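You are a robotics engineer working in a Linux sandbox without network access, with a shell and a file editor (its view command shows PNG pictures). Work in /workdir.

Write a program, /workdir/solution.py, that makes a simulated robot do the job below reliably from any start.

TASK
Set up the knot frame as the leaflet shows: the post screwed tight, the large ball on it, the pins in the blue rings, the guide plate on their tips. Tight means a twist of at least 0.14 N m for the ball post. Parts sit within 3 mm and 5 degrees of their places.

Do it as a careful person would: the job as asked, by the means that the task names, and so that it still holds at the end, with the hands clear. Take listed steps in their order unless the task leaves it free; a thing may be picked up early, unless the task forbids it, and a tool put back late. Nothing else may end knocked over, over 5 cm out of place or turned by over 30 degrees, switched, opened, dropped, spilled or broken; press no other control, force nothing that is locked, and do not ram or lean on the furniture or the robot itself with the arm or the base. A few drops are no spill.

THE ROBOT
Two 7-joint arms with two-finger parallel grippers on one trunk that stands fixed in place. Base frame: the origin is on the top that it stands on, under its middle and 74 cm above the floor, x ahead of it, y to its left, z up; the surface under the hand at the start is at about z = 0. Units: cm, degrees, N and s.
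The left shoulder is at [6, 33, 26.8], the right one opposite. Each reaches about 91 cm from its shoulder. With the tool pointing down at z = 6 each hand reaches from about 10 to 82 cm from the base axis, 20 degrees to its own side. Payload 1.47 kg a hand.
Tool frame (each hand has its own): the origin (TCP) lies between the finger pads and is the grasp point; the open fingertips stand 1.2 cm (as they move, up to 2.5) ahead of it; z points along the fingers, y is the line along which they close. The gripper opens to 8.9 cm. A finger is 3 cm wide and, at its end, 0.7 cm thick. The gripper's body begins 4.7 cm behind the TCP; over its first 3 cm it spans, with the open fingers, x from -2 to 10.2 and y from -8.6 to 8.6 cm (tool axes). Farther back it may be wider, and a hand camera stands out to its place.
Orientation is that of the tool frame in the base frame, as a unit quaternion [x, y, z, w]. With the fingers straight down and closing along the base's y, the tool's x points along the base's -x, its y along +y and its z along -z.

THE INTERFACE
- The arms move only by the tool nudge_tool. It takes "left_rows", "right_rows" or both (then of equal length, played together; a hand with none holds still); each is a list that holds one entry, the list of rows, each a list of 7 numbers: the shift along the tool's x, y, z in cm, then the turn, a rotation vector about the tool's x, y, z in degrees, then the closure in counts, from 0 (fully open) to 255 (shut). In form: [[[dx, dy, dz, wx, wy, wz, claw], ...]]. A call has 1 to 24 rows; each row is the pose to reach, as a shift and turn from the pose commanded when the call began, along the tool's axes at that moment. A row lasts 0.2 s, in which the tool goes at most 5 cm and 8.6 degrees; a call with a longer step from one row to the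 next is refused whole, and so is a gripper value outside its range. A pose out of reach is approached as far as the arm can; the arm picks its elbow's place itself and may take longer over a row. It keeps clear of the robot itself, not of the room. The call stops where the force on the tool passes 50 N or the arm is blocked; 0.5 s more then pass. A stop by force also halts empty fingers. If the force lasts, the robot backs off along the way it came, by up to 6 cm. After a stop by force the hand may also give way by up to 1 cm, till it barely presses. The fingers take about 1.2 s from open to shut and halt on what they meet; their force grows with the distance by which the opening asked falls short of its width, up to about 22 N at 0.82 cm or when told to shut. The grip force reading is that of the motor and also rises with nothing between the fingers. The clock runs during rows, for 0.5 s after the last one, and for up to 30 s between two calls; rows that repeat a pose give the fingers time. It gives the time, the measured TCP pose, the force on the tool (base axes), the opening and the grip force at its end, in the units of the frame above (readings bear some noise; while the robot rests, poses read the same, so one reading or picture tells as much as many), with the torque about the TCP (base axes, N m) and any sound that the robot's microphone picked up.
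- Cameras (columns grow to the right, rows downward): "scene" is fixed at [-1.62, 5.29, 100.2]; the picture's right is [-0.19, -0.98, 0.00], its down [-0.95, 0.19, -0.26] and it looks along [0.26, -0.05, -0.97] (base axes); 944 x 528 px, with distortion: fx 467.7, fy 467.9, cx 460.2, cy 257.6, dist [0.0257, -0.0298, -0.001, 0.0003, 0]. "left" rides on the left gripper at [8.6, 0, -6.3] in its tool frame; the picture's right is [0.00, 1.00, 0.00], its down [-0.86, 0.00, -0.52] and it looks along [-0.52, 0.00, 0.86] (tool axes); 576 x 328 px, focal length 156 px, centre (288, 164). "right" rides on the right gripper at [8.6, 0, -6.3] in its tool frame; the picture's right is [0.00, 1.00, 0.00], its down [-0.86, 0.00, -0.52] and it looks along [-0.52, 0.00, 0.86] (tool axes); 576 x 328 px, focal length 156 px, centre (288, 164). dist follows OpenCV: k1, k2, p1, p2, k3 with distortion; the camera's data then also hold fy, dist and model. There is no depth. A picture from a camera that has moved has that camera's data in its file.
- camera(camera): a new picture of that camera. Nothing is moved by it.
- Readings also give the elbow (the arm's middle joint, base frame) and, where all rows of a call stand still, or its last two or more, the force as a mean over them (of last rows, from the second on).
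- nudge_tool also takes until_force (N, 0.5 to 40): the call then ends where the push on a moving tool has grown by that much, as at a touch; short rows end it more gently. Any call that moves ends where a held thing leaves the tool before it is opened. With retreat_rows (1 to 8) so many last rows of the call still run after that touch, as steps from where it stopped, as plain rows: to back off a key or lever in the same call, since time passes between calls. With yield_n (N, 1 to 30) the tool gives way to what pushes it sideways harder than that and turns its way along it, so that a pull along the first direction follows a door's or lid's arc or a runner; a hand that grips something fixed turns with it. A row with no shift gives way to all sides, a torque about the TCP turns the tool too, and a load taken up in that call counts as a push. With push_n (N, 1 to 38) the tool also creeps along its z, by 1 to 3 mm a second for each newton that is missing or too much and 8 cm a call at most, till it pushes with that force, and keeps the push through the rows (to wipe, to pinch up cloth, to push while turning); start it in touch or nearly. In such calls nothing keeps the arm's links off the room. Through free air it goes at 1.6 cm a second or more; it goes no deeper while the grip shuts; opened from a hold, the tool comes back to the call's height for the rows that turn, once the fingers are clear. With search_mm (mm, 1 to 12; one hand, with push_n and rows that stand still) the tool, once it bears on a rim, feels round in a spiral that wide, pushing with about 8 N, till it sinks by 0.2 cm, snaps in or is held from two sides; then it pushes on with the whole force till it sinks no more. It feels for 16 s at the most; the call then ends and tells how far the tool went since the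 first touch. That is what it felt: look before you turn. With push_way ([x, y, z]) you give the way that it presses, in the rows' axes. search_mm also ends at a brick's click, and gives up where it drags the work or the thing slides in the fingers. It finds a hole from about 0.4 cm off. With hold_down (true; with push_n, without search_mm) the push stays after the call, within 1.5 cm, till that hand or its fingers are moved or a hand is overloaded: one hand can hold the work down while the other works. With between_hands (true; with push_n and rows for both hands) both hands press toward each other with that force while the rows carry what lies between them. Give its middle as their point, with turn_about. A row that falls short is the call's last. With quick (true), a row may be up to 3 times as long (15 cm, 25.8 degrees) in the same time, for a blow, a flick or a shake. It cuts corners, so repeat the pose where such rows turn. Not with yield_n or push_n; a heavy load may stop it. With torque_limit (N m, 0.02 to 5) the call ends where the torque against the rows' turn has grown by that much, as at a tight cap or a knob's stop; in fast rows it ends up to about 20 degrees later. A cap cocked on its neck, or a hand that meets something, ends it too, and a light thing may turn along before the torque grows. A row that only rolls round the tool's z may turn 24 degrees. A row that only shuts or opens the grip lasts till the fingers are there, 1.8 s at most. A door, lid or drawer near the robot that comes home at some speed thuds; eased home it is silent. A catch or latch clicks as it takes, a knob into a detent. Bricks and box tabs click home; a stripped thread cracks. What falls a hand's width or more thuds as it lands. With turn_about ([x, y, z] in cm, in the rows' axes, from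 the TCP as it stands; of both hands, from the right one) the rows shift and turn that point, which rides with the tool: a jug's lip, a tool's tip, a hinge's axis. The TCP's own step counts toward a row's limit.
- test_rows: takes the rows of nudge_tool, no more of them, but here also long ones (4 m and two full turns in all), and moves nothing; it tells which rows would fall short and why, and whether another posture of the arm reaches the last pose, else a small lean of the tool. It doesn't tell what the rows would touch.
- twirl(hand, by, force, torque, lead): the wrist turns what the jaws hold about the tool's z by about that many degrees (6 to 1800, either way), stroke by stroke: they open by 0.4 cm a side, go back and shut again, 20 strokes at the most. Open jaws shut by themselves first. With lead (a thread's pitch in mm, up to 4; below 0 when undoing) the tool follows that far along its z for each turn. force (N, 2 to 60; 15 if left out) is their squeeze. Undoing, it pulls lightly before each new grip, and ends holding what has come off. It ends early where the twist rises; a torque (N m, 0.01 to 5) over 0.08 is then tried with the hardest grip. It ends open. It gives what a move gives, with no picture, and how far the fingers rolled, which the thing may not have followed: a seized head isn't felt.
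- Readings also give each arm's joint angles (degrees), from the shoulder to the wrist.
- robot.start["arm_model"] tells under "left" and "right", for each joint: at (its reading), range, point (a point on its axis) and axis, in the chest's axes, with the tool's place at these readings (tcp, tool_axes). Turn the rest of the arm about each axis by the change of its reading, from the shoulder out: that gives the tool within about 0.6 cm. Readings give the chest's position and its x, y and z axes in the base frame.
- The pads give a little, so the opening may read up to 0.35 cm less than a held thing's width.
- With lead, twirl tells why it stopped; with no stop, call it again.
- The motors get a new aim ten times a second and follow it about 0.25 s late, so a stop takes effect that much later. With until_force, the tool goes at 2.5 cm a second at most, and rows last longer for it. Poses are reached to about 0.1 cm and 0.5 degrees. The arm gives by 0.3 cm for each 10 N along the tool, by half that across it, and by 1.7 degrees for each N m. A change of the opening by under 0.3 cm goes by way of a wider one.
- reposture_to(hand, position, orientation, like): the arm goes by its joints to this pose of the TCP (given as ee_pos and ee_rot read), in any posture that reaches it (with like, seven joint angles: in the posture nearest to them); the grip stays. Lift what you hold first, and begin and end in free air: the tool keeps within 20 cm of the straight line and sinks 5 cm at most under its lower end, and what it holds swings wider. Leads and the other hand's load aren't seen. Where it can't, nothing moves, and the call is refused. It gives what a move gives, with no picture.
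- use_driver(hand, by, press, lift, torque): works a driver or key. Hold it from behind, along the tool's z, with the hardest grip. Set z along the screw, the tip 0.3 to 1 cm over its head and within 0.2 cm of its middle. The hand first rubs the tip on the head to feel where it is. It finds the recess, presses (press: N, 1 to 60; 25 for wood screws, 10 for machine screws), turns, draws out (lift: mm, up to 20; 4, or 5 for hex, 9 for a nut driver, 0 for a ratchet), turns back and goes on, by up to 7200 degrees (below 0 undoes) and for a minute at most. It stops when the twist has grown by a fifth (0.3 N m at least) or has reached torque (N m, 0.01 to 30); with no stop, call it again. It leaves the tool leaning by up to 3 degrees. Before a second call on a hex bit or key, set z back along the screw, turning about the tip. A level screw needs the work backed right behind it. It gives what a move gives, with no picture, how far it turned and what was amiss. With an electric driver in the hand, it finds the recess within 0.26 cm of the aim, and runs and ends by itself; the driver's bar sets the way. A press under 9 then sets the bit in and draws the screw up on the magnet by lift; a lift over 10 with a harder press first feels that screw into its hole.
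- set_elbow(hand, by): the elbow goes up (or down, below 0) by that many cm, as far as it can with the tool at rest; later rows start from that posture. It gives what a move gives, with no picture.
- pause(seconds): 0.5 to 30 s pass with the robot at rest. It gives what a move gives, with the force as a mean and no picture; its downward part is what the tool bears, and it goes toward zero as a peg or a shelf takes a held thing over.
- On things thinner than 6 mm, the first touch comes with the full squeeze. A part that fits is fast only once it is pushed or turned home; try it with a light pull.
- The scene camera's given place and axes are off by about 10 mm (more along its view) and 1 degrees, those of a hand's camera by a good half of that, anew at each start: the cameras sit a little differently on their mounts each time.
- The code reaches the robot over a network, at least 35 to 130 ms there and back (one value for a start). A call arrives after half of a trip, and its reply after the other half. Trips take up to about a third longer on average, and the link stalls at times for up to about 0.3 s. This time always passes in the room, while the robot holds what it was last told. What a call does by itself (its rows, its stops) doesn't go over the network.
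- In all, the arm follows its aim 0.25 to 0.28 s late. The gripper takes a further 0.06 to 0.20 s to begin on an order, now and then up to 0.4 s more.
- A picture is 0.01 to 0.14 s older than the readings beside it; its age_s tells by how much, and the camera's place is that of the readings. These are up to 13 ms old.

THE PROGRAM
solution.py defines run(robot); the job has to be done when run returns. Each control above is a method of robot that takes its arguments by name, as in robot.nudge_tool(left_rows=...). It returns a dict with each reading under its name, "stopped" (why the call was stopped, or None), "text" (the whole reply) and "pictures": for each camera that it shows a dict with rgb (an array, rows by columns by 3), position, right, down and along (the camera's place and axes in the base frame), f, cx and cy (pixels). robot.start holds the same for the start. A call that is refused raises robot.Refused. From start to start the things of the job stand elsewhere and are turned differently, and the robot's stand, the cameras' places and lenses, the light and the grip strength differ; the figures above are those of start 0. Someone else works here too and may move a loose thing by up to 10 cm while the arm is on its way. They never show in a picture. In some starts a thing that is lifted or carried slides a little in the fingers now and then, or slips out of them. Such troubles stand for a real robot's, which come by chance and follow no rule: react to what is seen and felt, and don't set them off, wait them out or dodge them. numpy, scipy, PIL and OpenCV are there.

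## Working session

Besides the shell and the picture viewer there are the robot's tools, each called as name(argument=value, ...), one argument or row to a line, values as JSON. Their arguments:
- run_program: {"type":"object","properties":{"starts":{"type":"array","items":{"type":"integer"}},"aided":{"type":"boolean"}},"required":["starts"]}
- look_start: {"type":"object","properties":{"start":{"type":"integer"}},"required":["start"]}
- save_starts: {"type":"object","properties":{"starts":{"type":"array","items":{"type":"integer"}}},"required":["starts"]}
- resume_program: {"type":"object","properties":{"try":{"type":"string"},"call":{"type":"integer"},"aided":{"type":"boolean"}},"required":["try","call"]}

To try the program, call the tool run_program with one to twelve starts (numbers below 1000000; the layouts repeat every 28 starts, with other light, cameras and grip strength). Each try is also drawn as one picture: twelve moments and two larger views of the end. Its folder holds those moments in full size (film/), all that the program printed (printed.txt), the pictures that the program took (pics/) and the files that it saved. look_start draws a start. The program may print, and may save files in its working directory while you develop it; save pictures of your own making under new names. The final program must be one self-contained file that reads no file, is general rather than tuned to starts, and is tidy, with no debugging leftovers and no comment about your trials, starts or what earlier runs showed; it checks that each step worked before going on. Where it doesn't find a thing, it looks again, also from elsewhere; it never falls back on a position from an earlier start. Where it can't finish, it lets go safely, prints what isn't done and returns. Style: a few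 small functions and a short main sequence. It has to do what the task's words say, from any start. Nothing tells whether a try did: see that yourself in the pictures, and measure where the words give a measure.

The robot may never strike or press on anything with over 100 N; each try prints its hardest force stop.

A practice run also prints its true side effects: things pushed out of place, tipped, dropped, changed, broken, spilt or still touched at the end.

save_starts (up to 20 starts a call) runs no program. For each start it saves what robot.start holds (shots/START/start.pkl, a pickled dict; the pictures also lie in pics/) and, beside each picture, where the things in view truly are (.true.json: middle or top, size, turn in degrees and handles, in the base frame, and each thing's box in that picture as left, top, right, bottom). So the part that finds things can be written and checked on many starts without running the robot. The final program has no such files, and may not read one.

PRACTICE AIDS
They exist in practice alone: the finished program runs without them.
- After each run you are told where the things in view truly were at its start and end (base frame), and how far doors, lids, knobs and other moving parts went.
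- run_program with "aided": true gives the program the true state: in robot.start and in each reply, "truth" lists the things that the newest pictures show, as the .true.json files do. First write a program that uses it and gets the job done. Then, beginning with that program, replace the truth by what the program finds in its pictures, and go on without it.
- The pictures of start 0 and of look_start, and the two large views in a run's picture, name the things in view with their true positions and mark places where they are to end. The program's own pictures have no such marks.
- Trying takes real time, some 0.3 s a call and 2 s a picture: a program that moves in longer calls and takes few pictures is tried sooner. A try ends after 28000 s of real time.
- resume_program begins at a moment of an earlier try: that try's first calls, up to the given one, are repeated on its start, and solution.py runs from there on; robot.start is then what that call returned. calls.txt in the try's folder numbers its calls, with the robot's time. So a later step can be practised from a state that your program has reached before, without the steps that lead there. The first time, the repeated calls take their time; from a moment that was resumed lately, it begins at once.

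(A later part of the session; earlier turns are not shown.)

```bash
cd /workdir && cat src/a_shapes.py
```

```text
"""Sets up the monkey fist frame: block, ball post, large ball, four pins, guide plate.

Lengths are in cm, angles in degrees. A pose is a 4 x 4 matrix in the robot's base frame.
A part's own frame has its origin in the part's middle, with z up as the part is built in.
"""
from dataclasses import dataclass
from itertools import pairwise, product

import cv2
import numpy as np
from scipy.ndimage import binary_erosion, binary_opening
from scipy.spatial import cKDTree
from scipy.spatial.transform import Rotation


class Trouble(Exception):
    """A step did not go as it should."""


# ---------------------------------------------------------------- geometry

X, Y, Z = np.eye(3)


def pose(place=(0, 0, 0), turn=(0, 0, 0)):
    out = np.eye(4)
    out[:3, :3] = cv2.Rodrigues(np.radians(np.array(turn, float)))[0]
    out[:3, 3] = place
    return out


def upright(place, yaw=0.0):
    return pose(place, (0, 0, yaw))


def raised(at, height):
    return pose((0, 0, height)) @ at


def backed(tool, distance):
    return tool @ pose((0, 0, -distance))


def shifted(at, change):
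    """The pose after a shift and a turn about its own origin, both along the base's axes."""
    out = pose(turn=change[3:]) @ at
    out[:3, 3] = at[:3, 3] + change[:3]
    return out


def tool_at(place, yaw, pitch=0.0):
    """Fingers down, the camera looking toward yaw; a positive pitch makes it look more steeply."""
    return upright(place, yaw) @ pose(turn=(0, 180 + pitch, 0))


def frame(y, z, place):
    out = pose(place)
    out[:3, :3] = np.c_[np.cross(y, z), y, z]
    return out


def yaw_and_lean(tool):
    plumb = pose(turn=-unit(np.cross(-Z, tool[:3, 2])) * tilt(-tool[:3, 2])) @ tool
    return heading(-plumb[:3, 0]), turn_of(inverse(plumb) @ tool)[:2]


def inverse(at):
    return np.linalg.inv(at)


def apply(at, points):
    return points @ at[:3, :3].T + at[:3, 3]


def length(vectors):
    return np.linalg.norm(vectors, axis=-1)


def unit(vectors):
    return vectors / np.maximum(length(vectors), 1e-9)[..., None]


def turn_of(at):
    return Rotation.from_matrix(at[:3, :3]).as_rotvec(degrees=True)


def heading(vector):
    return np.degrees(np.arctan2(vector[1], vector[0]))


def tilt(axis):
    return np.degrees(np.arccos(np.clip(axis[2], -1, 1)))


def apart(a, b):
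    return length(a[:3, 3] - b[:3, 3])


def span(low, high, step=0.6):
    return np.linspace(low, high, int(np.ceil((high - low) / step)) + 1)


def grid(*axes):
    return np.stack(np.meshgrid(*axes, indexing='ij'), -1).reshape(-1, len(axes))


# ---------------------------------------------------------------- shapes as points and as edges

def circle(radius, z=0.0, count=24):
    a = np.linspace(0, 2 * np.pi, count, endpoint=False)
    return np.c_[radius * np.cos(a), radius * np.sin(a), np.full(count, z)]


def box(x, y, z):
    points = grid(span(-x, x), span(-y, y), span(-z, z))
    return points[np.isclose(abs(points), (x, y, z)).any(1)]


def tube(radius, low, high, count=24):
    return np.vstack([circle(radius, z, count) for z in span(low, high)])


def sphere(radius):
    return np.vstack([circle(radius * np.sin(a), radius * np.cos(a)) for a in span(0, np.pi, 0.2)])


def edges(points, along, first, second):
    """Samples of an edge: their place, its direction, and the normals of the two faces that meet there."""
    return np.stack(np.broadcast_arrays(points, along, first, second), 1)


def line(start, end, first, second, step=0.45):
    count = int(np.ceil(length(end - start) / step))
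    return edges(start + np.outer((np.arange(count) + 0.5) / count, end - start), unit(end - start), first, second)


def box_edges(*half):
    out = []
    for axis, a, b in product(range(3), (1, -1), (1, -1)):
        along, first, second = np.roll(np.eye(3), -axis, 0) * [[1], [a], [b]]
        middle = (first + second) * half
        out.append(line(middle - along * half, middle + along * half, first, second))
    return np.vstack(out)


def rim(radius, z, count=20):
    """Where the end face of a rod meets its side."""
    out = circle(1, count=count)
    return edges(circle(radius, z, count), np.cross(Z, out), np.sign(z) * Z, out)


def marks(radius, z, places=((0, 0),), count=12):
    """Circles on a flat face: holes, printed rings, screw heads."""
    along, normal = np.cross(Z, circle(1, count=count)), np.sign(z) * Z
    return np.vstack([edges(circle(radius, z, count) + (x, y, 0), along, normal, normal) for x, y in places])


def flanks(*profile):
    """Both sides of a rod, as seen from its x axis; the profile lists radius and z."""
    return np.vstack([line(r * side + z * Z, r2 * side + z2 * Z, X + side / 99, side / 99 - X, 0.35)
                      for (r, z), (r2, z2) in pairwise(profile) for side in (Y, -Y)])


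def horizon(radius):
    """The outline of a ball, as seen from its x axis."""
    out = np.roll(circle(1, count=36), 1, 1)
    return edges(radius * out, np.cross(X, out), X + out / 99, out / 99 - X)


# ---------------------------------------------------------------- the kit

@dataclass(eq=False)
class Kind:
    name: str
    form: str                       # box, rod or ball
    half: tuple                     # half its size along x, y and z
    tone: str
    skin: np.ndarray                # points on its surface
    edges: np.ndarray

    @property
    def width(self):
        return 2 * self.half[0]


@dataclass(eq=False)
class Thing:
    kind: Kind
    at: np.ndarray = None           # where it was seen last
    lost: bool = True

    @property
    def skin(self):
        return apply(self.at, self.kind.skin)


def boxlike(name, half, tone, *circles):
    return Kind(name, 'box', half, tone, box(*half), np.vstack([box_edges(*half), *circles]))


def both_faces(radius, z, places=((0, 0),), count=12):
    return np.vstack([marks(radius, z, places, count), marks(radius, -z, places, count)])


CORNERS = [(2, 2), (-2, 2), (-2, -2), (2, -2)]
RINGS = [*CORNERS, (2, 0), (0, 2), (-2, 0), (0, -2)]
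SLOTS = (-6, -2, 2, 6)
BASE_TOP, BLOCK_TOP, STUD_TOP, PIN_FLOOR = 1.2, 3.7, 5.0, 0.4

BASE = boxlike('base', (5.5, 6.5, 0.6), 'slate', marks(0.45, 0.6, grid((4.5, -4.5), (5.5, -5.5))))
BASE.skin = np.vstack([BASE.skin, tube(0.3, 0.6, 4.4, 6), box_edges(3.1, 3.1, 1.0)[:, 0].clip((-4, -4, 1.0))])
RACK = boxlike('pin rack', (9.0, 1.8, 1.1), 'wood')
BLOCK = boxlike('pin block', (2.8, 2.8, 1.25), 'painted wood', both_faces(0.42, 1.25, RINGS), marks(0.75, 1.25, RINGS))
PLATE = boxlike('guide plate', (2.7, 2.7, 0.5), 'green', both_faces(0.34, 0.5, CORNERS), both_faces(1.2, 0.5, count=24))
POST = Kind('ball post', 'rod', (1.1, 1.1, 1.6), 'brass', tube(1.1, -1.6, 1.6),
            np.vstack([flanks((1.1, -1.6), (1.1, 1.6)), rim(1.1, 1.6), rim(1.1, -1.6), marks(0.4, -1.6)]))
PIN = Kind('pin', 'rod', (0.4, 0.4, 5.75), 'steel', tube(0.4, -5.75, 5.75, 8),
           np.vstack([flanks((0.4, -5.75), (0.4, 4.25)), flanks((0.3, 4.25), (0.3, 5.35), (0.1, 5.75)),
                      rim(0.4, -5.75), rim(0.1, 5.75, 6)]))
BALL = Kind('large ball', 'ball', (1.9, 1.9, 1.9), 'brown', sphere(1.9), horizon(1.92))
LEAFLET = Kind('leaflet', 'box', (14.85, 21, 0.05), 'paper', grid(span(-14.85, 14.85, 1), span(-21, 21, 1), [0]),
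               box_edges(14.85, 21, 0.05)[::3])


def standing(kind, on, x=0.0, y=0.0, z=0.0):
    """The pose of a part whose foot is at x and y of another part, at the height z over the table."""
    return upright(on[:3, 3] * (1, 1, 0), heading(on[:3, 0])) @ pose((x, y, z + kind.half[2]))


def on_table(kind, at):
    return raised(at, -apply(at, kind.skin)[:, 2].min())


# ---------------------------------------------------------------- the robot's own shape

def robot_body():
    """Points on the mast and on the feet of both arms."""
    pole = tube(2.0, 11.8, 45, 12)
    pole[:, 0] -= 1 + 0.1 * (pole[:, 2] - 11.8)
    foot = np.vstack([tube(6.4, 0, 1, 48), tube(4.8, 1, 16, 36)])
    return np.vstack([tube(5.1, 0, 9, 48), box(9.9, 2.9, 1.45) + (-3.2, 0, 10.45), pole, foot + (6, 33, 0), foot + (6, -33, 0)])


def fingertips(gap):
    """How far the fingertips stand ahead of the tool's origin at this opening."""
    return np.sqrt(5.5 ** 2 - (gap / 2 - 0.95) ** 2) - 3.03


def hand_boxes(gap):
    """The hand as boxes (x from, x to, |y| from, |y| to, front z), each reaching back along the tool."""
    tip, pad = fingertips(gap), gap / 2
    return np.array([(-1.55, 1.55, pad, pad + 0.8, tip), (-1.55, 1.55, pad, pad + 1.6, tip - 1.1),
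                     (-1.5, 1.5, pad + 0.5, pad + 3.0, tip - 3.7), (-1.0, 1.0, pad + 0.5, min(pad + 5.3, 9.1), tip - 5.2),
                     (-3.1, 3.1, -9, 5.7, -4.4), (-4.3, 4.3, -9, 5.9, -9.5), (-6.1, 0, -9, 3.0, -7.5),
                     (0, 11.6, -9, 1.8, -5.8), (-6.2, 6.2, -9, 6.2, -15.5)])


def lowest(tool, boxes):
    """The height of the lowest corner of some of the hand's boxes."""
    x, x2, _, y, z = boxes.T
    return tool[2, 3] + (np.minimum(x * tool[2, 0], x2 * tool[2, 0]) - y * abs(tool[2, 1]) + z * tool[2, 2]).min()


def clearance(tool, gap, obstacles, far=3.0):
    """The least distance from the hand to the obstacles, up to far."""
    local = apply(inverse(tool), obstacles)
    local = local[(local[:, 2] < 2.5 + far) & (abs(local[:, 0] - 2.7) < 9 + far) & (abs(local[:, 1]) < 9.1 + far)]
    x, y, z = local[:, :1], abs(local[:, 1:2]), local[:, 2:]
    b = hand_boxes(gap).T
    outside = np.stack([np.maximum(b[0] - x, x - b[1]), np.maximum(b[2] - y, y - b[3]), z - b[4]])
    distance = np.sqrt((np.maximum(outside, 0) ** 2).sum(0)) + np.minimum(outside.max(0), 0)
    return distance.min(initial=far)
```

```bash
cd /workdir && cat src/c1_see.py
```

```text
# ---------------------------------------------------------------- pictures

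# Colours as (warmth, greenness), measured against the grey of the table.
HUES = {'grey': [(0, 0)], 'slate': [(-0.27, -0.02)], 'green': [(-0.31, 0.4), (-0.2, 0.2)],
        'wood': [(0.27, 0.02), (0.43, 0.05)], 'brown': [(0.63, -0.02), (0.48, -0.05)],
        'brass': [(1.15, 0.33), (0.75, 0.22), (0.4, 0.18)], 'paint': [(0.5, -0.2), (0.1, -0.14), (-0.3, -0.2)],
        'other': [(0.03, 0.38), (-0.9, -0.05), (1.5, -0.15), (0.9, -0.45)]}


def colours(rgb, table):
    """Warmth, greenness and lightness of each pixel, against those of the pixels marked as table."""
    red, green, blue = np.moveaxis(np.log(cv2.GaussianBlur(rgb, (0, 0), 0.6) + 8), 2, 0)
    colour = np.dstack([red - blue, green - (red + blue) / 2, (red + green + blue) / 3])
    return colour - np.median(colour[table], 0)


def tone_maps(colour):
    """For each tone, how much every pixel has of it."""
    warm, greenish, light = np.moveaxis(colour, 2, 0).copy()
    off = np.array([np.min([(warm - a) ** 2 + 4 * (greenish - b) ** 2 for a, b in hues], 0) for hues in HUES.values()])
    share = np.exp((off.min(0) - off) / 0.015)
    tones = dict(zip(HUES, share / share.sum(0)))
    gleam = cv2.morphologyEx(light, cv2.MORPH_TOPHAT, cv2.getStructuringElement(cv2.MORPH_ELLIPSE, (9, 9)))
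    tones['steel'] = cv2.dilate(np.clip(gleam / 0.15 - 0.4, 0, 1) * (tones['grey'] + tones['slate']), np.ones((3, 3)))
    tones['painted wood'] = tones['wood'] + tones['brown'] + tones['paint']
    tones['paper'] = np.clip(-warm / 0.06, -2, 2.5)
    tones['anything'] = np.maximum(1 - tones['grey'], np.clip((-0.6 - light) / 0.3, 0, 1))
    return tones


def blocked(eye, points, boxes):
    """Which points are hidden from the eye by boxes, each given as a pose and half its size."""
    frames, halves = inverse(np.array([b[0] for b in boxes])), np.array([b[1] for b in boxes])[:, None]
    start = (frames[:, :3, :3] @ eye + frames[:, :3, 3])[:, None]
    way = (points - eye - 0.25 * unit(points - eye)) @ frames[:, :3, :3].transpose(0, 2, 1) + 1e-9
    a, b = (-halves - start) / way, (halves - start) / way
    return (np.maximum(np.minimum(a, b).max(2), 0) < np.minimum(np.maximum(a, b).min(2), 1)).any(0)


def facing(kind, at, eye):
    """The pose of a round part, spun so that its x axis points to the eye."""
    if kind.form == 'box':
        return at
    local = apply(inverse(at), eye)
    return at @ upright((0, 0, 0), heading(local)) @ pose(turn=(0, tilt(unit(local)) - 90 if kind.form == 'ball' else 0, 0))


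class View:
    """One picture from a hand's camera."""

    def __init__(self, hand, picture):
        self.hand, self.rgb = hand, picture['rgb'].astype(np.float32)
        self.lens = np.array([[picture['f'], 0, picture['cx']], [0, picture['f'], picture['cy']], [0, 0, 1]])
        self.tool, self.given = hand.tool, hand.tool @ hand.holder
        self.fingers = [(self.tool @ pose(((x + x2) / 2, side * (max(y, 0) + y2) / 2, z - 5)), ((x2 - x) / 2, (y2 - max(y, 0)) / 2, 5))
                        for x, x2, y, y2, z in hand_boxes(hand.gap)[:5] for side in (1, -1)]
        height, width = self.rgb.shape[:2]
        rays = grid(np.arange(2, height, 4), np.arange(2, width, 4), [1])[:, (1, 0, 2)] @ inverse(self.lens).T @ self.given[:3, :3].T
        ground = self.eye + rays * self.eye[2] / np.maximum(-rays[:, 2:], 0.01)
        clear = ~blocked(self.eye, ground, self.fingers)
        table = clear & (abs(ground - (25, 0, 0)) < (20, 45, 1)).all(1)
        self.clear, table = (cv2.resize(mask.reshape(-1, width // 4).astype(np.float32), (width, height))
                             for mask in (clear, table if table.sum() > 200 else clear))
        self.colour = colours(self.rgb, table > 0.5)
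        self.tones = tone_maps(self.colour)

    @property
    def camera(self):
        return self.given @ pose(self.hand.mount[:3], self.hand.mount[3:])

    @property
    def eye(self):
        return self.camera[:3, 3]

    def pixels(self, points):
        seen = apply(inverse(self.camera), points) @ self.lens.T
        return seen[..., :2] / np.maximum(seen[..., 2:], 1e-3)

    def beside(self, things):
        """The part of the picture that shows neither the fingers nor these things."""
        mask = np.ones_like(self.clear)
        for thing in things:
            cv2.fillConvexPoly(mask, cv2.convexHull(self.pixels(thing.skin).clip(-9999, 9999).round().astype(np.int32)), 0)
        return self.clear * cv2.erode(mask, np.ones((3, 3)))

    def layers(self, image, xs, ys, zs):
        """The image laid onto level grids at the heights zs."""
        project = self.lens @ inverse(self.camera)[:3]
        warps = (project @ [[0, xs[1] - xs[0], xs[0]], [ys[1] - ys[0], 0, ys[0]], [0, 0, z], [0, 0, 1]] for z in zs)
        ahead = (np.add.outer(xs * project[2, 0], ys * project[2, 1])[..., None] + zs * project[2, 2] + project[2, 3]) > 2
        return ahead * np.dstack([cv2.warpPerspective(image, warp, (len(ys), len(xs)), flags=cv2.WARP_INVERSE_MAP | cv2.INTER_LINEAR)
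                                  for warp in warps])

    def sees(self, points, things):
        pixels = self.pixels(points)
        seen = ((pixels > 4) & (pixels < np.array(self.rgb.shape[1::-1]) - 5)).all(1)
        seen[seen] = ~blocked(self.eye, points[seen], self.fingers + [(thing.at, thing.kind.half) for thing in things])
        return seen

    def values(self, image, points, things):
        """The image's values at these points; not a number where they are hidden."""
        values = cv2.remap(image, self.pixels(points)[None].astype(np.float32), None, cv2.INTER_LINEAR)[0]
        values[~self.sees(points, things)] = np.nan
        return values

    def outline(self, kind, at, others, inner=False):
        """The visible edge samples: points, pixels, the way outward in the picture, and pixels outward per cm."""
        eye, at = self.eye, facing(kind, at, self.eye)
        points, along, first, second = np.moveaxis(kind.edges @ at[:3, :3].T, 1, 0)
        points = points + at[:3, 3]
        sight = unit(eye - points)
        a, b = (first * sight).sum(1), (second * sight).sum(1)
        keep = (a * b < 0) | (inner & (np.minimum(a, b) > 0.2))
        keep[keep] = self.sees(points[keep], others)
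        points, pixels = points[keep], self.pixels(points[keep])
        across = unit(self.pixels(points + 0.01 * along[keep]) - pixels)[:, ::-1] * (1, -1)
        outward = ((self.pixels(points + 0.01 * (first + second)[keep]) - pixels) * across).sum(1, keepdims=True)
        across, local = np.where(outward < 0, -across, across), apply(inverse(self.camera), points)
        slopes = np.c_[across, -(across * local[:, :2]).sum(1) / local[:, 2]] * self.lens[0, 0] / local[:, 2:]
        return points, pixels, across, slopes @ self.camera[:3, :3].T


def profiles(image, pixels, across, steps):
    """The image's values at these steps (in pixels) across each edge sample."""
    places = (pixels[:, None] + across[:, None] * np.asarray(steps)[..., None]).astype(np.float32)
    return cv2.remap(image, places, None, cv2.INTER_LINEAR, borderMode=cv2.BORDER_REPLICATE)


def ridges(view, pixels, across, widths):
    """Whether a grey bar of these widths stands out from what lies on both its sides."""
    steps = np.outer(widths, -np.linspace(0, 1, 7))
    steps[:, (0, -1)] += (1.5, -1.5)
    colour = profiles(view.colour, pixels, across, steps)
    inside, change = colour[:, 1:-1] - colour[:, :1], colour[:, -1:] - colour[:, :1]
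    blend = np.clip((inside * change).sum(2) / (length(change) ** 2 + 1e-6), 0, 1)
    greyish = length(colour[:, 1:-1, :2]) < 0.22
    return np.clip((greyish * length(inside - blend[..., None] * change)).max(1) / 0.07 - 0.4, 0, 1)


def evidence(kind, at, views, others):
    """For each visible sample of the outline: near 1 if the part's tone ends there, near 0 if not."""
    out = []
    for view in views:
        _, pixels, across, slopes = view.outline(kind, at, others)
        if len(pixels) and kind is PIN:
            out.extend(ridges(view, pixels, across, 0.8 * length(slopes)))
        elif len(pixels):
            steps = np.outer(np.maximum(1.6, 0.25 * length(slopes)), (-1, 1))
            out.extend(np.clip(profiles(view.tones[kind.tone], pixels, across, steps) @ (1, -1), -1, 1))
    return out


def match(kind, at, views, others=()):
    samples = evidence(kind, at, views, others)
    return np.sum(samples) / (len(samples) + 3)


def edge_offsets(view, kind, at, others, window, fine):
    """How far outward the picture's edges lie from the model's: points, pixels per cm, offsets, weights."""
    points, pixels, across, slopes = view.outline(kind, at, others, inner=fine)
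    if not len(points):
        return points, slopes, np.zeros(0), np.zeros(0)
    steps = np.arange(-2.5 * window - 0.5, 2.5 * window + 0.6, 0.5)
    values = profiles(view.rgb if fine else view.tones[kind.tone], pixels, across, steps)
    rise, steps = values[:, 2:] - values[:, :-2], steps[1:-1]
    strength = (length(rise) / 25) ** 3 if fine else (np.maximum(-rise, 0) / 0.2) ** 2
    strength = strength * np.exp(-0.5 * (steps / window) ** 2)
    total = strength.sum(1) + 1e-9
    return points, slopes, strength @ steps / total, total / (total + 2)


def levers(points, slopes, origin):
    return np.c_[slopes, np.radians(np.cross(points - origin, slopes))]


COARSE = [(5, False), (4, False), (3, False), (2, False), (1.5, False)]
FINE = [(1.2, True), (1.0, True), (0.8, True), (0.8, True), (0.8, True)]
MOUNT_SLACK = np.array([0.7, 0.7, 1.0, 0.7, 0.7, 0.7])


def adjust(loose, views, others=(), passes=COARSE + FINE, hands=()):
    """Moves things, and the cameras on the given hands, till the models' edges lie on those in the pictures.

    loose maps each thing to its slack, a 6 x 6 matrix whose columns are likely shifts and turns.
    """
    unknowns = [*loose, *hands]
    starts = {thing: thing.at for thing in loose}
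    values = np.array([np.zeros(6) for _ in loose] + [hand.mount / MOUNT_SLACK for hand in hands])
    for window, fine in passes:
        normal, right = np.eye(values.size), -values.ravel()
        for (thing, slack), view in product(loose.items(), views):
            points, slopes, offsets, weights = edge_offsets(view, thing.kind, thing.at, [t for t in others if t is not thing], window, fine)
            rows = np.zeros((len(points), *values.shape))
            rows[:, unknowns.index(thing)] = levers(points, slopes, thing.at[:3, 3]) @ slack
            if view.hand in hands:
                rows[:, unknowns.index(view.hand)] = -levers(points, slopes, view.eye) @ np.kron(np.eye(2), view.camera[:3, :3]) * MOUNT_SLACK
            rows = rows.reshape(len(points), values.size)
            weights = weights / (1 + (offsets / (0.6 * window)) ** 2) / window ** 2
            normal += rows.T * weights @ rows
            right += rows.T * weights @ offsets
        values += np.linalg.solve(normal, right).reshape(values.shape)
        for (thing, slack), value in zip(loose.items(), values):
            thing.at = shifted(starts[thing], slack @ value)
        for hand, value in zip(hands, values[len(loose):]):
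            hand.mount = value * MOUNT_SLACK


FLAT = np.diag([1, 1, 0, 0, 0, 10.0])
FREE = np.diag([1, 1, 1, 15, 15, 15.0])


def fitted(kind, at, slack, views, others=()):
    """The match and the pose of the best fit near the given pose."""
    trial = Thing(kind, at)
    adjust({trial: slack}, views, others, COARSE[3 * (kind is PIN):] + FINE)
    return match(kind, trial.at, views, others), trial.at


def resting(kind, at, views, others):
    """The best fit near a guess; lying flat on the table wins if it fits about as well."""
    score, at = fitted(kind, at, FREE / 2, views, others)
    at = at if kind is BALL else facing(kind, at, at[:3, 3] + Z)
    up = max(np.vstack([at[:3, :3].T, -at[:3, :3].T]), key=lambda axis: axis[2])
    level = on_table(kind, shifted(at, np.r_[0, 0, 0, unit(np.cross(up, Z)) * tilt(up)]))
    flat = fitted(kind, level, FLAT, views, others)
    return flat if flat[0] > score - 0.06 else (score, at)


# ---------------------------------------------------------------- finding things

CELL = 0.35
XS, YS = np.arange(-2, 60, CELL), np.arange(-45, 45, CELL)


def volume(views, tone, zs, ignored=()):
    """For the cells over the table: the share of the views that see this tone there."""
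    masks = [view.beside(ignored) for view in views]
    found = sum(view.layers(view.tones[tone] * mask, XS, YS, zs) for view, mask in zip(views, masks))
    return found / np.maximum(sum(view.layers(mask, XS, YS, zs) for view, mask in zip(views, masks)), 2)


def turns(kind, leans):
    for lean in leans:
        whole = 180 if lean % 90 == 0 else 360
        step = whole if kind.form != 'box' and lean == 0 else min(15, 25 / max(kind.half))
        yield from (upright((0, 0, 0), yaw) @ pose(turn=(0, lean, 0)) for yaw in np.arange(0, whole, step))


def guesses(kind, leans, views, top, ignored=(), count=6):
    """Poses at which the kind fills cells of its tone and leaves those beside it empty, the best first."""
    zs = np.arange(0.3, top, CELL)
    cells, corner = volume(views, kind.tone, zs, ignored), np.array([XS[0], YS[0], zs[0]])
    random = np.random.default_rng(0)
    seeds = random.permutation(np.argwhere(cells > 0.55 * cells.max()))[:3000]
    cells = np.pad(cells, 64)
    inside = random.permutation(kind.skin)[:40] * np.maximum(1 - 0.4 / np.array(kind.half), 0)
    found = []
    for turn in turns(kind, leans):
        skin, body = apply(turn, kind.skin), apply(turn, inside)
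        hull = cv2.convexHull(skin[:, :2].astype(np.float32))[:, 0]
        edge = np.vstack([np.linspace(a, b, int(length(b - a) * 2) + 1, endpoint=False) + 0.6 * unit(b - a)[::-1] * (1, -1)
                          for a, b in zip(hull, np.roll(hull, -1, 0))])
        beside = np.c_[edge, skin[cKDTree(skin[:, :2]).query(edge, 4)[1], 2].mean(1)]
        anchor = body[length(body).argmin()]
        places = corner + seeds * CELL - anchor

        def filled(points):
            offsets = np.round((points - anchor) / CELL).astype(int) + 64
            return cells.ravel()[(seeds @ cells.strides)[:, None] // 4 + offsets @ cells.strides // 4].mean(1)

        scores = filled(body) - filled(random.permutation(beside)[:40]) - 0.04 * abs(places[:, 2] + skin[:, 2].min())
        found += [(scores[i], pose(places[i]) @ turn) for i in np.argsort(-scores)[:40]]
    best = []
    for _, at in sorted(found, key=lambda f: -f[0]):
        near = [other for other in best if apart(at, other) < 3]
        if len(near) < 3 and all(differ(kind, at, other) > 1.0 for other in near):
            best.append(at)
        if len(best) == count:
            break
    return best


def top_sign(kind, at, view, others):
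    """Above 0 if this end of the part looks like its top: painted rings, no dark bore, a thinner tip."""
    def seen(image, points):
        return view.values(image, apply(facing(kind, at, view.eye), points), [*others, Thing(kind, at)][:len(others) + (kind is not PIN)])

    if kind is BLOCK:
        return np.nansum(seen(view.tones['paint'], marks(0.62, 1.25, RINGS)[:, 0]) - 0.25) / 50
    if kind is POST:
        return 0.4 + seen(view.colour, circle(0.12, 1.6))[:, 2].mean() - np.median(seen(view.colour, circle(0.7, 1.6))[:, 2])
    tip, shaft = (seen(view.colour, grid([0], span(-0.45, 0.45, 0.1), z + span(-0.3, 0.3, 0.15))).reshape(10, -1, 3).mean(1) for z in (5, 3.5))
    return length(tip - shaft).mean() - 0.08


def right_way_up(kind, at, views, others):
    both = at, at @ pose(turn=(0, 180, 0))
    if kind in (BALL, PLATE) or (kind is PIN and abs(at[2, 2]) > 0.999):
        return max(both, key=lambda at: at[2, 2])
    return max(both, key=lambda at: np.nansum([top_sign(kind, at, view, others) for view in views]) + 0.01 * at[2, 2])


def differ(kind, a, b):
    """How far a part's surface at one pose lies from that at another, at most."""
    return cKDTree(apply(a, kind.skin)).query(apply(b, kind.skin[::5]))[0].max()


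def find_leaflet(views):
    """The leaflet's pose, from the line where its cool white meets the table."""
    paper = volume(views, 'paper', np.array([0.2]))[..., 0]
    feet, best = grid(span(31, 56, 0.4), span(-20, 20, 1.5), [0]), (-np.inf, None)
    for yaw in span(-20, 20, 2):
        across = apply(upright((0, 0, 0), yaw), grid((-1, 1), span(-21, 21, 1.5), [0]))
        cells = ((feet[:, None, :2] + across[:, :2] - (XS[0], YS[0])) / CELL).astype(np.float32)
        before, beyond = np.split(cv2.remap(paper, cells[..., 1], cells[..., 0], cv2.INTER_LINEAR), 2, 1)
        scores = np.clip(beyond - before, -1, 1).mean(1)
        best = max(best, (scores.max(), upright(feet[scores.argmax()], yaw)), key=lambda b: b[0])
    return best[0], best[1] @ pose(turn=(0, -63.2, 0)) @ pose((14.85, 0, 0))


def find_clutter(views, things):
    """Points on whatever else lies on the table: the cells that hardly any view sees through."""
    zs = np.arange(0.3, 6, CELL)
    solid = np.minimum.accumulate(volume(views, 'anything', zs, things) > 0.8, 2)
    solid &= binary_opening(solid[..., 0], np.ones((2, 2)))[..., None]
    points = grid(XS, YS, zs)[(solid & ~binary_erosion(solid)).ravel()]
    known = np.vstack([robot_body(), *(thing.skin for thing in things)])
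    return points[cKDTree(known[:, :2]).query(points[:, :2])[0] > 0.5]
```

```bash
cd /workdir && cat src/c2_hand.py src/d_plan.py
```

```text
# ---------------------------------------------------------------- the hands

OPEN = 8.87


class Hand:
    def __init__(self, robot, name):
        self.robot, self.name, self.side = robot, name, 1 if name == 'left' else -1
        self.shoulder = np.array([6.0, 33.0 * self.side, 26.8])
        self.reply, self.claw, self.parked = robot.start, 0, False
        self.aim = self.tool            # the pose last commanded
        self.held = self.grip = None    # the thing in the fingers, and its pose in the tool's frame
        picture = robot.start['pictures'][name]
        self.holder = inverse(self.tool) @ frame(picture['down'], picture['along'], picture['position'])
        self.mount = np.zeros(6)        # how the camera sits off its given place: shift and turn

    @property
    def tool(self):
        out = pose(self.reply[self.name + '_ee_pos'])
        out[:3, :3] = Rotation.from_quat(self.reply[self.name + '_ee_rot']).as_matrix()
        return out

    @property
    def gap(self):
        return self.reply[self.name + '_finger_gap']

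    def look(self):
        return View(self, self.robot.camera(camera=self.name)['pictures'][self.name])

    def mirrored(self, x, y, z, yaw):
        return tool_at((x, y * self.side, z), yaw * self.side)

    def roll(self, tool):
        """The wrist's roll from the direction of the shoulder; its joint ends near 0 and 360."""
        return (yaw_and_lean(tool)[0] - heading(tool[:3, 3] - self.shoulder)) % 360

    def path(self, stops, start=None, step=4.0):
        """Poses along straight lines through the stops; the wrist turns the way its joint allows."""
        def coordinates(tool, near):
            roll = self.roll(tool)
            if near is not None and not 25 < roll < 335 and not 60 < near < 300:
                roll += 360 * round((near - roll) / 360)
            return np.r_[tool[:3, 3], roll + heading(tool[:3, 3] - self.shoulder), yaw_and_lean(tool)[1]], roll

        by_joint = 180 + self.side * self.reply[self.name + '_joint angles'][6]
        here, roll = coordinates(self.aim, by_joint) if start is None else coordinates(start, None)
        poses = []
        for stop in stops:
            there, roll = coordinates(stop, roll)
            change = there - here
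            count = int(np.ceil(max(length(change[:3]) / step, abs(change[3:]).sum() / 7.5, 1)))
            for c in here + np.outer(np.minimum(np.arange(1, count + 2) / count, 1), change):
                poses.append(tool_at(c[:3], c[3]) @ pose(turn=(c[4], c[5], 0)))
            here = there
        return poses

    def rows(self, poses):
        """The poses as steps from the commanded pose, with turns that grow without a jump."""
        rows, turn = [], np.zeros(3)
        for relative in inverse(self.aim) @ np.array(poses):
            new = turn_of(relative)
            turn = min(new, new - 360 * unit(new), key=lambda t: length(t - turn)) if length(new) > 1 else new
            rows.append([*map(float, relative[:3, 3]), *map(float, turn), self.claw])
        return {self.name + '_rows': [rows]}

    def reaches(self, stops):
        poses = self.path(stops)
        some = [poses[i] for i in np.unique(np.linspace(0, len(poses) - 1, 24).round().astype(int))]
        try:
            return 'every row is in reach' in self.robot.test_rows(**self.rows(some))['text']
        except self.robot.Refused:
            return False

    def play(self, poses, **options):
        """Runs the poses and keeps track of what is held; tells whether something stopped the hand."""
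        self.parked = False
        for first in range(0, len(poses), 22):
            some = poses[first:first + 22]
            self.reply = self.robot.nudge_tool(**self.rows(some + some[-1:] * 2), **options)
            self.follow(some[-1])
            self.check_hold()
            if self.reply['stopped']:
                return True
        return False

    def follow(self, goal):
        """Keeps track of the commanded pose, which the arm misses by a little each time."""
        error = inverse(goal) @ self.tool
        arrived = not self.reply['stopped'] and length(error[:3, 3]) < 0.4 and length(turn_of(error)) < 2
        self.aim = goal @ pose(0.3 * error[:3, 3], 0.3 * turn_of(error)) if arrived else self.tool

    def check_hold(self):
        thing = self.held
        if thing:
            thing.at = self.tool @ self.grip
            if abs(self.gap - thing.kind.width + 0.1) > 0.35 or 'left the tool' in str(self.reply['stopped']):
                self.held, thing.lost = None, True
                raise Trouble(f'the {thing.kind.name} is not in the fingers')

    def move(self, *stops):
        self.play(self.path(stops, step=2.5 if self.held else 4))
        if apart(self.tool, stops[-1]) > 1.5:
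            raise Trouble(f'the {self.name} hand did not get where it should')

    def feel(self, *stops, force=4.0, step=1.0):
        """Goes slowly through the stops; tells whether it touched something on the way."""
        return self.play(self.path(stops, step=step), until_force=force)


    def open_to(self, gap):
        claw = int(np.clip(round((OPEN - gap) / 0.0351), 0, 255)) if gap else 255
        if claw != self.claw:
            self.claw, self.held = claw, None
            self.play([self.aim])

    def twirl(self):
        """Screws in what is between the fingers; tells whether it has come tight."""
        self.reply, self.claw = self.robot.twirl(hand=self.name, by=1800, force=15, torque=0.2, lead=1.25), None
        self.aim = self.tool
        return 'torque' in str(self.reply['stopped'])

    def grasp(self, thing):
        self.open_to(0)
        self.held, self.grip = thing, inverse(self.tool) @ thing.at
        self.grip[:3, 3] -= self.grip[1, 3] * Y
        self.grip[:3, :3] = squared(self.grip, thing.kind)[:3, :3]
        self.check_hold()


# ---------------------------------------------------------------- planning

def squared(grip, kind):
    """A part's pose in the tool's frame after the pads have turned it parallel to themselves."""
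    if kind.form == 'box':
        normal = max(np.vstack([grip[:3, :2].T, -grip[:3, :2].T]), key=lambda axis: axis[1])
    else:
        normal = unit(Y - grip[:3, 2] * grip[1, 2]) if kind.form == 'rod' else Y
    return pose(turn=np.degrees(np.cross(normal, Y))) @ grip


def closings(kind, at):
    """The directions along which the fingers can close on a part."""
    if kind.form == 'box':
        return [side * axis for axis in at[:3, :2].T if abs(axis[2]) < 0.6 for side in (1, -1)]
    if kind is BALL or abs(at[2, 2]) > 0.996:
        return circle(1)
    return [side * unit(np.cross(Z, at[:3, 2])) for side in (1, -1)]


def grasps(thing):
    """Tool poses that take the thing between the pads, from above or leaning, each with a cost."""
    kind, at, floor = thing.kind, thing.at, thing.skin[:, 2].min()
    pitches, holds = (0, 15, -15, 30, -30, 45, -45), [(0, 0, 0.9)]
    if kind is PIN and at[2, 2] > 0.9:
        pitches, holds = (0,), [(0, 3.4, 0.9)]
    elif kind is PIN:
        holds = [(abs(along - 2) / 4, along, 0.9) for along in span(-5.6, 5.6, 1.2)]
    elif at[2, 2] < 0.9:
        holds.append((0.5, 0, 0))
    boxes = hand_boxes(kind.width)[:1]
    for closing, pitch, (cost, along, depth) in product(closings(kind, at), pitches, holds):
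        tool = frame(closing, unit(closing * closing[2] - Z), apply(at, along * Z)) @ pose(turn=(0, pitch, 0))
        tool = backed(tool, fingertips(kind.width) - depth)
        yield cost, raised(tool, max(0, floor + min(0.65, 0.3 * min(kind.half)) + 0.3 * (kind is BLOCK) - lowest(tool, boxes)))


def awkwardness(hand, tool):
    """How poorly a pose suits this arm; infinite if it is not worth trying."""
    wrist = backed(tool, 25)[:3, 3]
    reach, other = length((wrist - hand.shoulder)[:2]), length((wrist - hand.shoulder * (1, -1, 1))[:2])
    roll, lean = abs(hand.roll(tool) - 180), tilt(-tool[:3, 2])
    if roll > 150 or lean > 77 or not 17 < reach < 72:
        return np.inf
    return lean / 15 + (roll / 150) ** 4 + max(0, 27 - reach) / 3 + max(0, reach - 45) / 15 + max(0, 20 - other) / 2


def crowding(tool, gap, obstacles):
    """How near a pose comes to other things; infinite if it touches them or the table."""
    boxes = hand_boxes(gap)
    tips, body = lowest(tool, boxes[:1]), lowest(tool, boxes[2:])
    room = clearance(tool, gap, obstacles[obstacles[:, 2] > tips - 0.02])
    return np.inf if room < 0.05 or tips < 0.03 or body < 1 else 2.5 / (room + 0.1)


def nearby(points, at, radius=28):
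    return points[length(points[:, :2] - at[:2, 3]) < radius]


def spun(kind, at):
    """The poses that count as the same for this part."""
    return [at @ upright((0, 0, 0), yaw) for yaw in range(0, 360, 90 if kind.form == 'box' else 15)]


def endings(hand, kind, grip, goals, obstacles):
    """The three goals that suit this grip best, each with a cost."""
    ranked = sorted(((awkwardness(hand, goal @ inverse(grip)), goal) for goal in goals), key=lambda r: r[0])
    best = []
    for cost, goal in ranked:
        if cost == np.inf or (len(best) == 3 and cost + 0.4 > best[-1][0]):
            break
        cost += crowding(goal @ inverse(grip), kind.width + 1.0, obstacles) / 2
        best = sorted([*best, (cost, goal)], key=lambda b: b[0])[:3]
    return [b for b in best if b[0] < np.inf]


def transfers(hands, thing, goals, obstacles, tried):
    """Ways to bring the thing to one of the goals, the best first: hand, grasp, opening, goal."""
    kind, here, there = thing.kind, nearby(obstacles, thing.at), nearby(obstacles, goals[0], 34)
    picks = []
    for cost, grasp in grasps(thing):
        crowd, gap = min((crowding(grasp, kind.width + extra, here) + 1 / extra, kind.width + extra) for extra in (0.7, 1.3, 2.6))
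        lean = np.degrees(np.arccos(np.clip(-(np.array(goals) @ inverse(thing.at) @ grasp)[:, 2, 2].min(), -1, 1)))
        for hand in hands:
            repeats = sum(other is hand and abs(at - grasp).max() < 0.4 for other, at in tried)
            picks.append((cost + crowd + awkwardness(hand, grasp) + hand.parked + 3 * repeats, lean, hand, grasp, gap))
    picks = sorted((p for p in picks if p[0] < np.inf and p[1] < 77), key=lambda p: p[0] + p[1] / 15)[:30]
    ways = [(cost + more + abs(hand.roll(grasp) - hand.roll(goal @ inverse(thing.at) @ grasp)) / 400, hand, grasp, gap, goal)
            for cost, _, hand, grasp, gap in picks for more, goal in endings(hand, kind, inverse(grasp) @ thing.at, goals, there)]
    return [way[1:] for way in sorted(ways, key=lambda w: w[0])]


def route(hand, goal, obstacles):
    """The stops of the lowest free way to the goal, for the hand and what it holds."""
    start, tree = hand.tool, cKDTree(obstacles)
    load = apply(hand.grip, hand.held.kind.skin[::3]) if hand.held else np.array([(0, 0, 4.5)])

    def room(tool):
        return clearance(tool, hand.gap, obstacles)

    def cruises(tool):
        points = apply(tool, load)
        return min(room(tool), tree.query(points, distance_upper_bound=3)[0].min(), points[:, 2].min() - 2) > 1.8

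    def ascent(tool, height):
        margin = min(1.0, 0.6 * room(tool))
        for back in (backed(tool, distance) for distance in (0, 5, 10)):
            stops = [back, raised(back, max(0, height - back[2, 3]))]
            if cruises(stops[1]) and all(room(t) >= margin for t in hand.path(stops, tool, 1.5)):
                return stops

    for height in np.arange(min(start[2, 3], goal[2, 3]), 42, 2.5):
        up = ascent(start, height)
        down = up and ascent(goal, height)
        if down:
            middle = down[1].copy()
            middle[:2, 3] = 27, (start[1, 3] + goal[1, 3]) / 2
            for across in ([down[1]], [middle, down[1]]):
                if all(map(cruises, hand.path(across, up[1], 1.5))):
                    return [b for a, b in pairwise([start, *up, *across, down[0], goal]) if not np.allclose(a, b)] or [goal]
    raise Trouble('there is no free way for the hand')
```

```bash
cd /workdir && cat src/e_bench.py
```

```text
# ---------------------------------------------------------------- the bench

class Bench:
    """The hands, and what they have seen of the table."""

    def __init__(self, robot):
        self.hands = [Hand(robot, 'left'), Hand(robot, 'right')]
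        self.fixtures = self.base, self.rack, self.leaflet = Thing(BASE), Thing(RACK), Thing(LEAFLET)
        self.block, self.post, self.ball, self.plate = Thing(BLOCK), Thing(POST), Thing(BALL), Thing(PLATE)
        self.pins = [Thing(PIN) for _ in SLOTS]
        self.parts = [self.block, self.post, self.ball, self.plate, *self.pins]
        self.clutter = robot_body()
        self.tried = []                 # the grasps tried so far
        self.surveyed = self.tight = False

    def known(self, *without):
        return [thing for thing in (*self.fixtures, *self.parts) if not thing.lost and thing not in without]

    def obstacles(self, *without):
        return np.vstack([self.clutter, *(thing.skin for thing in self.known(*without))])

    def seats(self, kind):
        """Where the leaflet shows parts of this kind."""
        if kind is PIN:
            return [standing(PIN, self.block.at, *corner, BASE_TOP) for corner in CORNERS]
        on = self.block if kind is PLATE else self.base
        return [standing(kind, on.at, z={BLOCK: BASE_TOP, POST: BLOCK_TOP, BALL: 6.7, PLATE: 11.2}[kind])]

    def slots(self):
        return [standing(PIN, self.rack.at, x, 0, PIN_FLOOR) for x in SLOTS]

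    def vacant(self, places):
        return [at for at in places if all(pin.lost or apart(pin.at, at) > 1 for pin in self.pins)]

    def seated(self, part):
        if part.lost or (part is not self.block and not self.seated(self.block)):
            return False
        return (part is self.ball or tilt(part.at[:3, 2]) < 5) and any(apart(part.at, at) < 0.3 for at in self.seats(part.kind))


def park(bench, hand):
    if not hand.parked:
        if hand.tool[2, 3] < 30:
            travel(bench, hand, hand.mirrored(30, 22, 34, 150))
        hand.move(hand.mirrored(40, 38, 35, 170), hand.mirrored(27, 69, 35, 200))
        hand.parked = True


def take_turn(bench, hand):
    """Makes this hand the one that works; the other waits far to its side."""
    park(bench, bench.hands[hand is bench.hands[0]])
    if hand.parked:
        hand.move(hand.mirrored(40, 38, 35, 170), hand.mirrored(30, 18, 32, 150))


def hand_for(bench, place):
    """Brings in the hand that works best at this place."""
    hand = min(bench.hands, key=lambda h: awkwardness(h, tool_at(place, heading(h.shoulder - place))) + h.parked)
    take_turn(bench, hand)
    return hand


def travel(bench, hand, goal):
    hand.move(*route(hand, goal, bench.obstacles(hand.held)))


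# ---------------------------------------------------------------- looking

SEEN, FOUND = 0.2, 0.5                  # the match that confirms a thing's place, and the match that finds it
OVERVIEW = [(34, 20, 32, 20), (26, 26, 32, 160), (20, 9, 30, 215)]
LEANS = {BALL: (0,), POST: (0, 45, 90), BLOCK: (0, 30, 60, 90), PLATE: (0, 25, 50, 75), PIN: (90, 83, 76, 68, 58, 45, 30, 15, 0)}


def orbit(bench, hand, place):
    """Views from three sides, with the tool at this place or as near to it as there is room."""
    views, obstacles = [], bench.obstacles()
    inward = unit((26, 0, 0) - place * (1, 1, 0))
    for roll in sorted((70, 180, 290), reverse=bool(hand.roll(hand.tool) > 180)):
        for shift, rise in ((0, 0), (0, 4), (4, 4), (8, 8), (14, 12)):
            spot = place + shift * inward + rise * Z
            goal = tool_at(spot, heading(spot - hand.shoulder) + roll) @ pose((2, 0, 0))
            if awkwardness(hand, goal) < 4 and clearance(goal, OPEN, obstacles) > 1.8 and hand.reaches(way := route(hand, goal, obstacles)):
                hand.move(*way)
                hand.open_to(OPEN)
                views.append(hand.look())
                break
    if not views:
        raise Trouble('there is no room to look')
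    return views


def locate(bench, thing, views, leans):
    """Takes the best fit in these views as the thing's pose, if it is good enough."""
    kind, known = thing.kind, bench.known(thing)
    ignored = [other for other in known if other not in (bench.base, bench.block)]
    taken = cKDTree(bench.obstacles(thing))
    fits = [resting(kind, at, views, known) for at in guesses(kind, leans, views, 14, ignored)]
    fits = [(score, at) for score, at in fits if np.median(taken.query(apply(at, kind.skin[::3]))[0]) > 0.3]
    if kind is PIN and bench.seated(bench.block):
        fits += [(match(PIN, at, views, known) * 1.2, at) for at in bench.vacant(bench.seats(PIN) + bench.slots())]
    score, at = max(fits, key=lambda fit: fit[0], default=(0, None))
    if score > FOUND:
        thing.at, thing.lost = right_way_up(kind, at, views, known), False
    return score > FOUND


def confirm(bench, thing, views, slack=FLAT):
    """Trims the thing's pose; marks it as lost if it is not where it was."""
    if thing.kind is PIN and thing.at[2, 2] > 0.999:
        slack = slack * 0
    score, at = fitted(thing.kind, thing.at, slack, views, bench.known(thing))
    thing.lost = score < SEEN or apart(at, thing.at) > 1.6
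    if not thing.lost:
        thing.at = at
    return not thing.lost


def search(bench, thing):
    """Looks for a thing round where it was last, then over the whole table, and then at it from near by."""
    last = [] if thing.at is None else [thing.at[:3, 3] * (1, 1, 0)]
    for place in last + list(grid((25, 12, 38), (0, 22, -22), [0])):
        if locate(bench, thing, orbit(bench, hand_for(bench, place), place + 22 * Z), LEANS[thing.kind]):
            place = np.r_[thing.at[:2, 3], thing.skin[:, 2].max() + 6]
            views, thing.lost = orbit(bench, hand_for(bench, place), place), True
            if locate(bench, thing, views, LEANS[thing.kind]):
                return
    raise Trouble(f'the {thing.kind.name} is nowhere to be seen')


def find_fixtures(bench, views):
    for fixture in bench.base, bench.rack:
        fixture.at, fixture.lost = on_table(fixture.kind, guesses(fixture.kind, (0,), views, 4)[0]), False
    bench.leaflet.at, bench.leaflet.lost = find_leaflet(views)[1], False
    for pin, slot in zip(bench.pins, bench.slots()):
        pin.at, pin.lost = slot, False


def survey(bench):
    """Finds everything on the table, and how each camera sits on its hand."""
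    for hand in sorted(bench.hands, key=lambda h: h.side * h.tool[1, 3]):
        if not hand.parked:
            hand.move(raised(hand.tool, max(0, 33 - hand.tool[2, 3])), hand.mirrored(40, 36, 35, 40))
    views = []
    for hand in bench.hands:
        take_turn(bench, hand)
        hand.mount = np.zeros(6)
        for stop in OVERVIEW:
            hand.move(hand.mirrored(*stop))
            views.append(hand.look())
        if hand is bench.hands[0]:
            find_fixtures(bench, views)
        views += orbit(bench, hand, raised(bench.base.at, 11)[:3, 3])
        adjust({bench.base: FLAT}, views, bench.known(), [(8, False), (6, False)] + COARSE, {view.hand for view in views})
    find_fixtures(bench, views)
    loose = [part for part in bench.parts[:4] if locate(bench, part, views, (0,))]
    adjust({thing: FLAT for thing in (bench.base, bench.rack, *loose)}, views, bench.known(), COARSE + FINE + FINE, bench.hands)
    for fixture in bench.base, bench.rack:
        if match(fixture.kind, fixture.at, views, bench.known(fixture)) < FOUND:
            bench.hands.reverse()
            raise Trouble(f'the {fixture.kind.name} is nowhere to be seen')
    for pin, slot in zip(bench.pins, bench.slots()):
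        pin.at = slot
    for part in bench.parts:
        if part.lost:
            search(bench, part)
    bench.clutter, bench.surveyed = np.vstack([robot_body(), find_clutter(views, bench.known())]), True


def take_stock(bench):
    """Looks at what is built so far, and for whatever has gone astray."""
    if not bench.surveyed:
        return survey(bench)
    built = [part for part in bench.known(*bench.fixtures) if length((part.at - bench.base.at)[:2, 3]) < 3.5]
    if built:
        place = np.r_[bench.base.at[:2, 3], max(part.skin[:, 2].max() for part in built) + 4.5]
        views = orbit(bench, hand_for(bench, place), place)
        fast = [bench.block, bench.post] * bench.tight + [bench.ball] * all(map(bench.seated, bench.pins))
        for part in built:
            if not (part in fast and bench.seated(part)):
                confirm(bench, part, views, FREE / 3)
    for part in bench.parts:
        if part.lost:
            search(bench, part)
```

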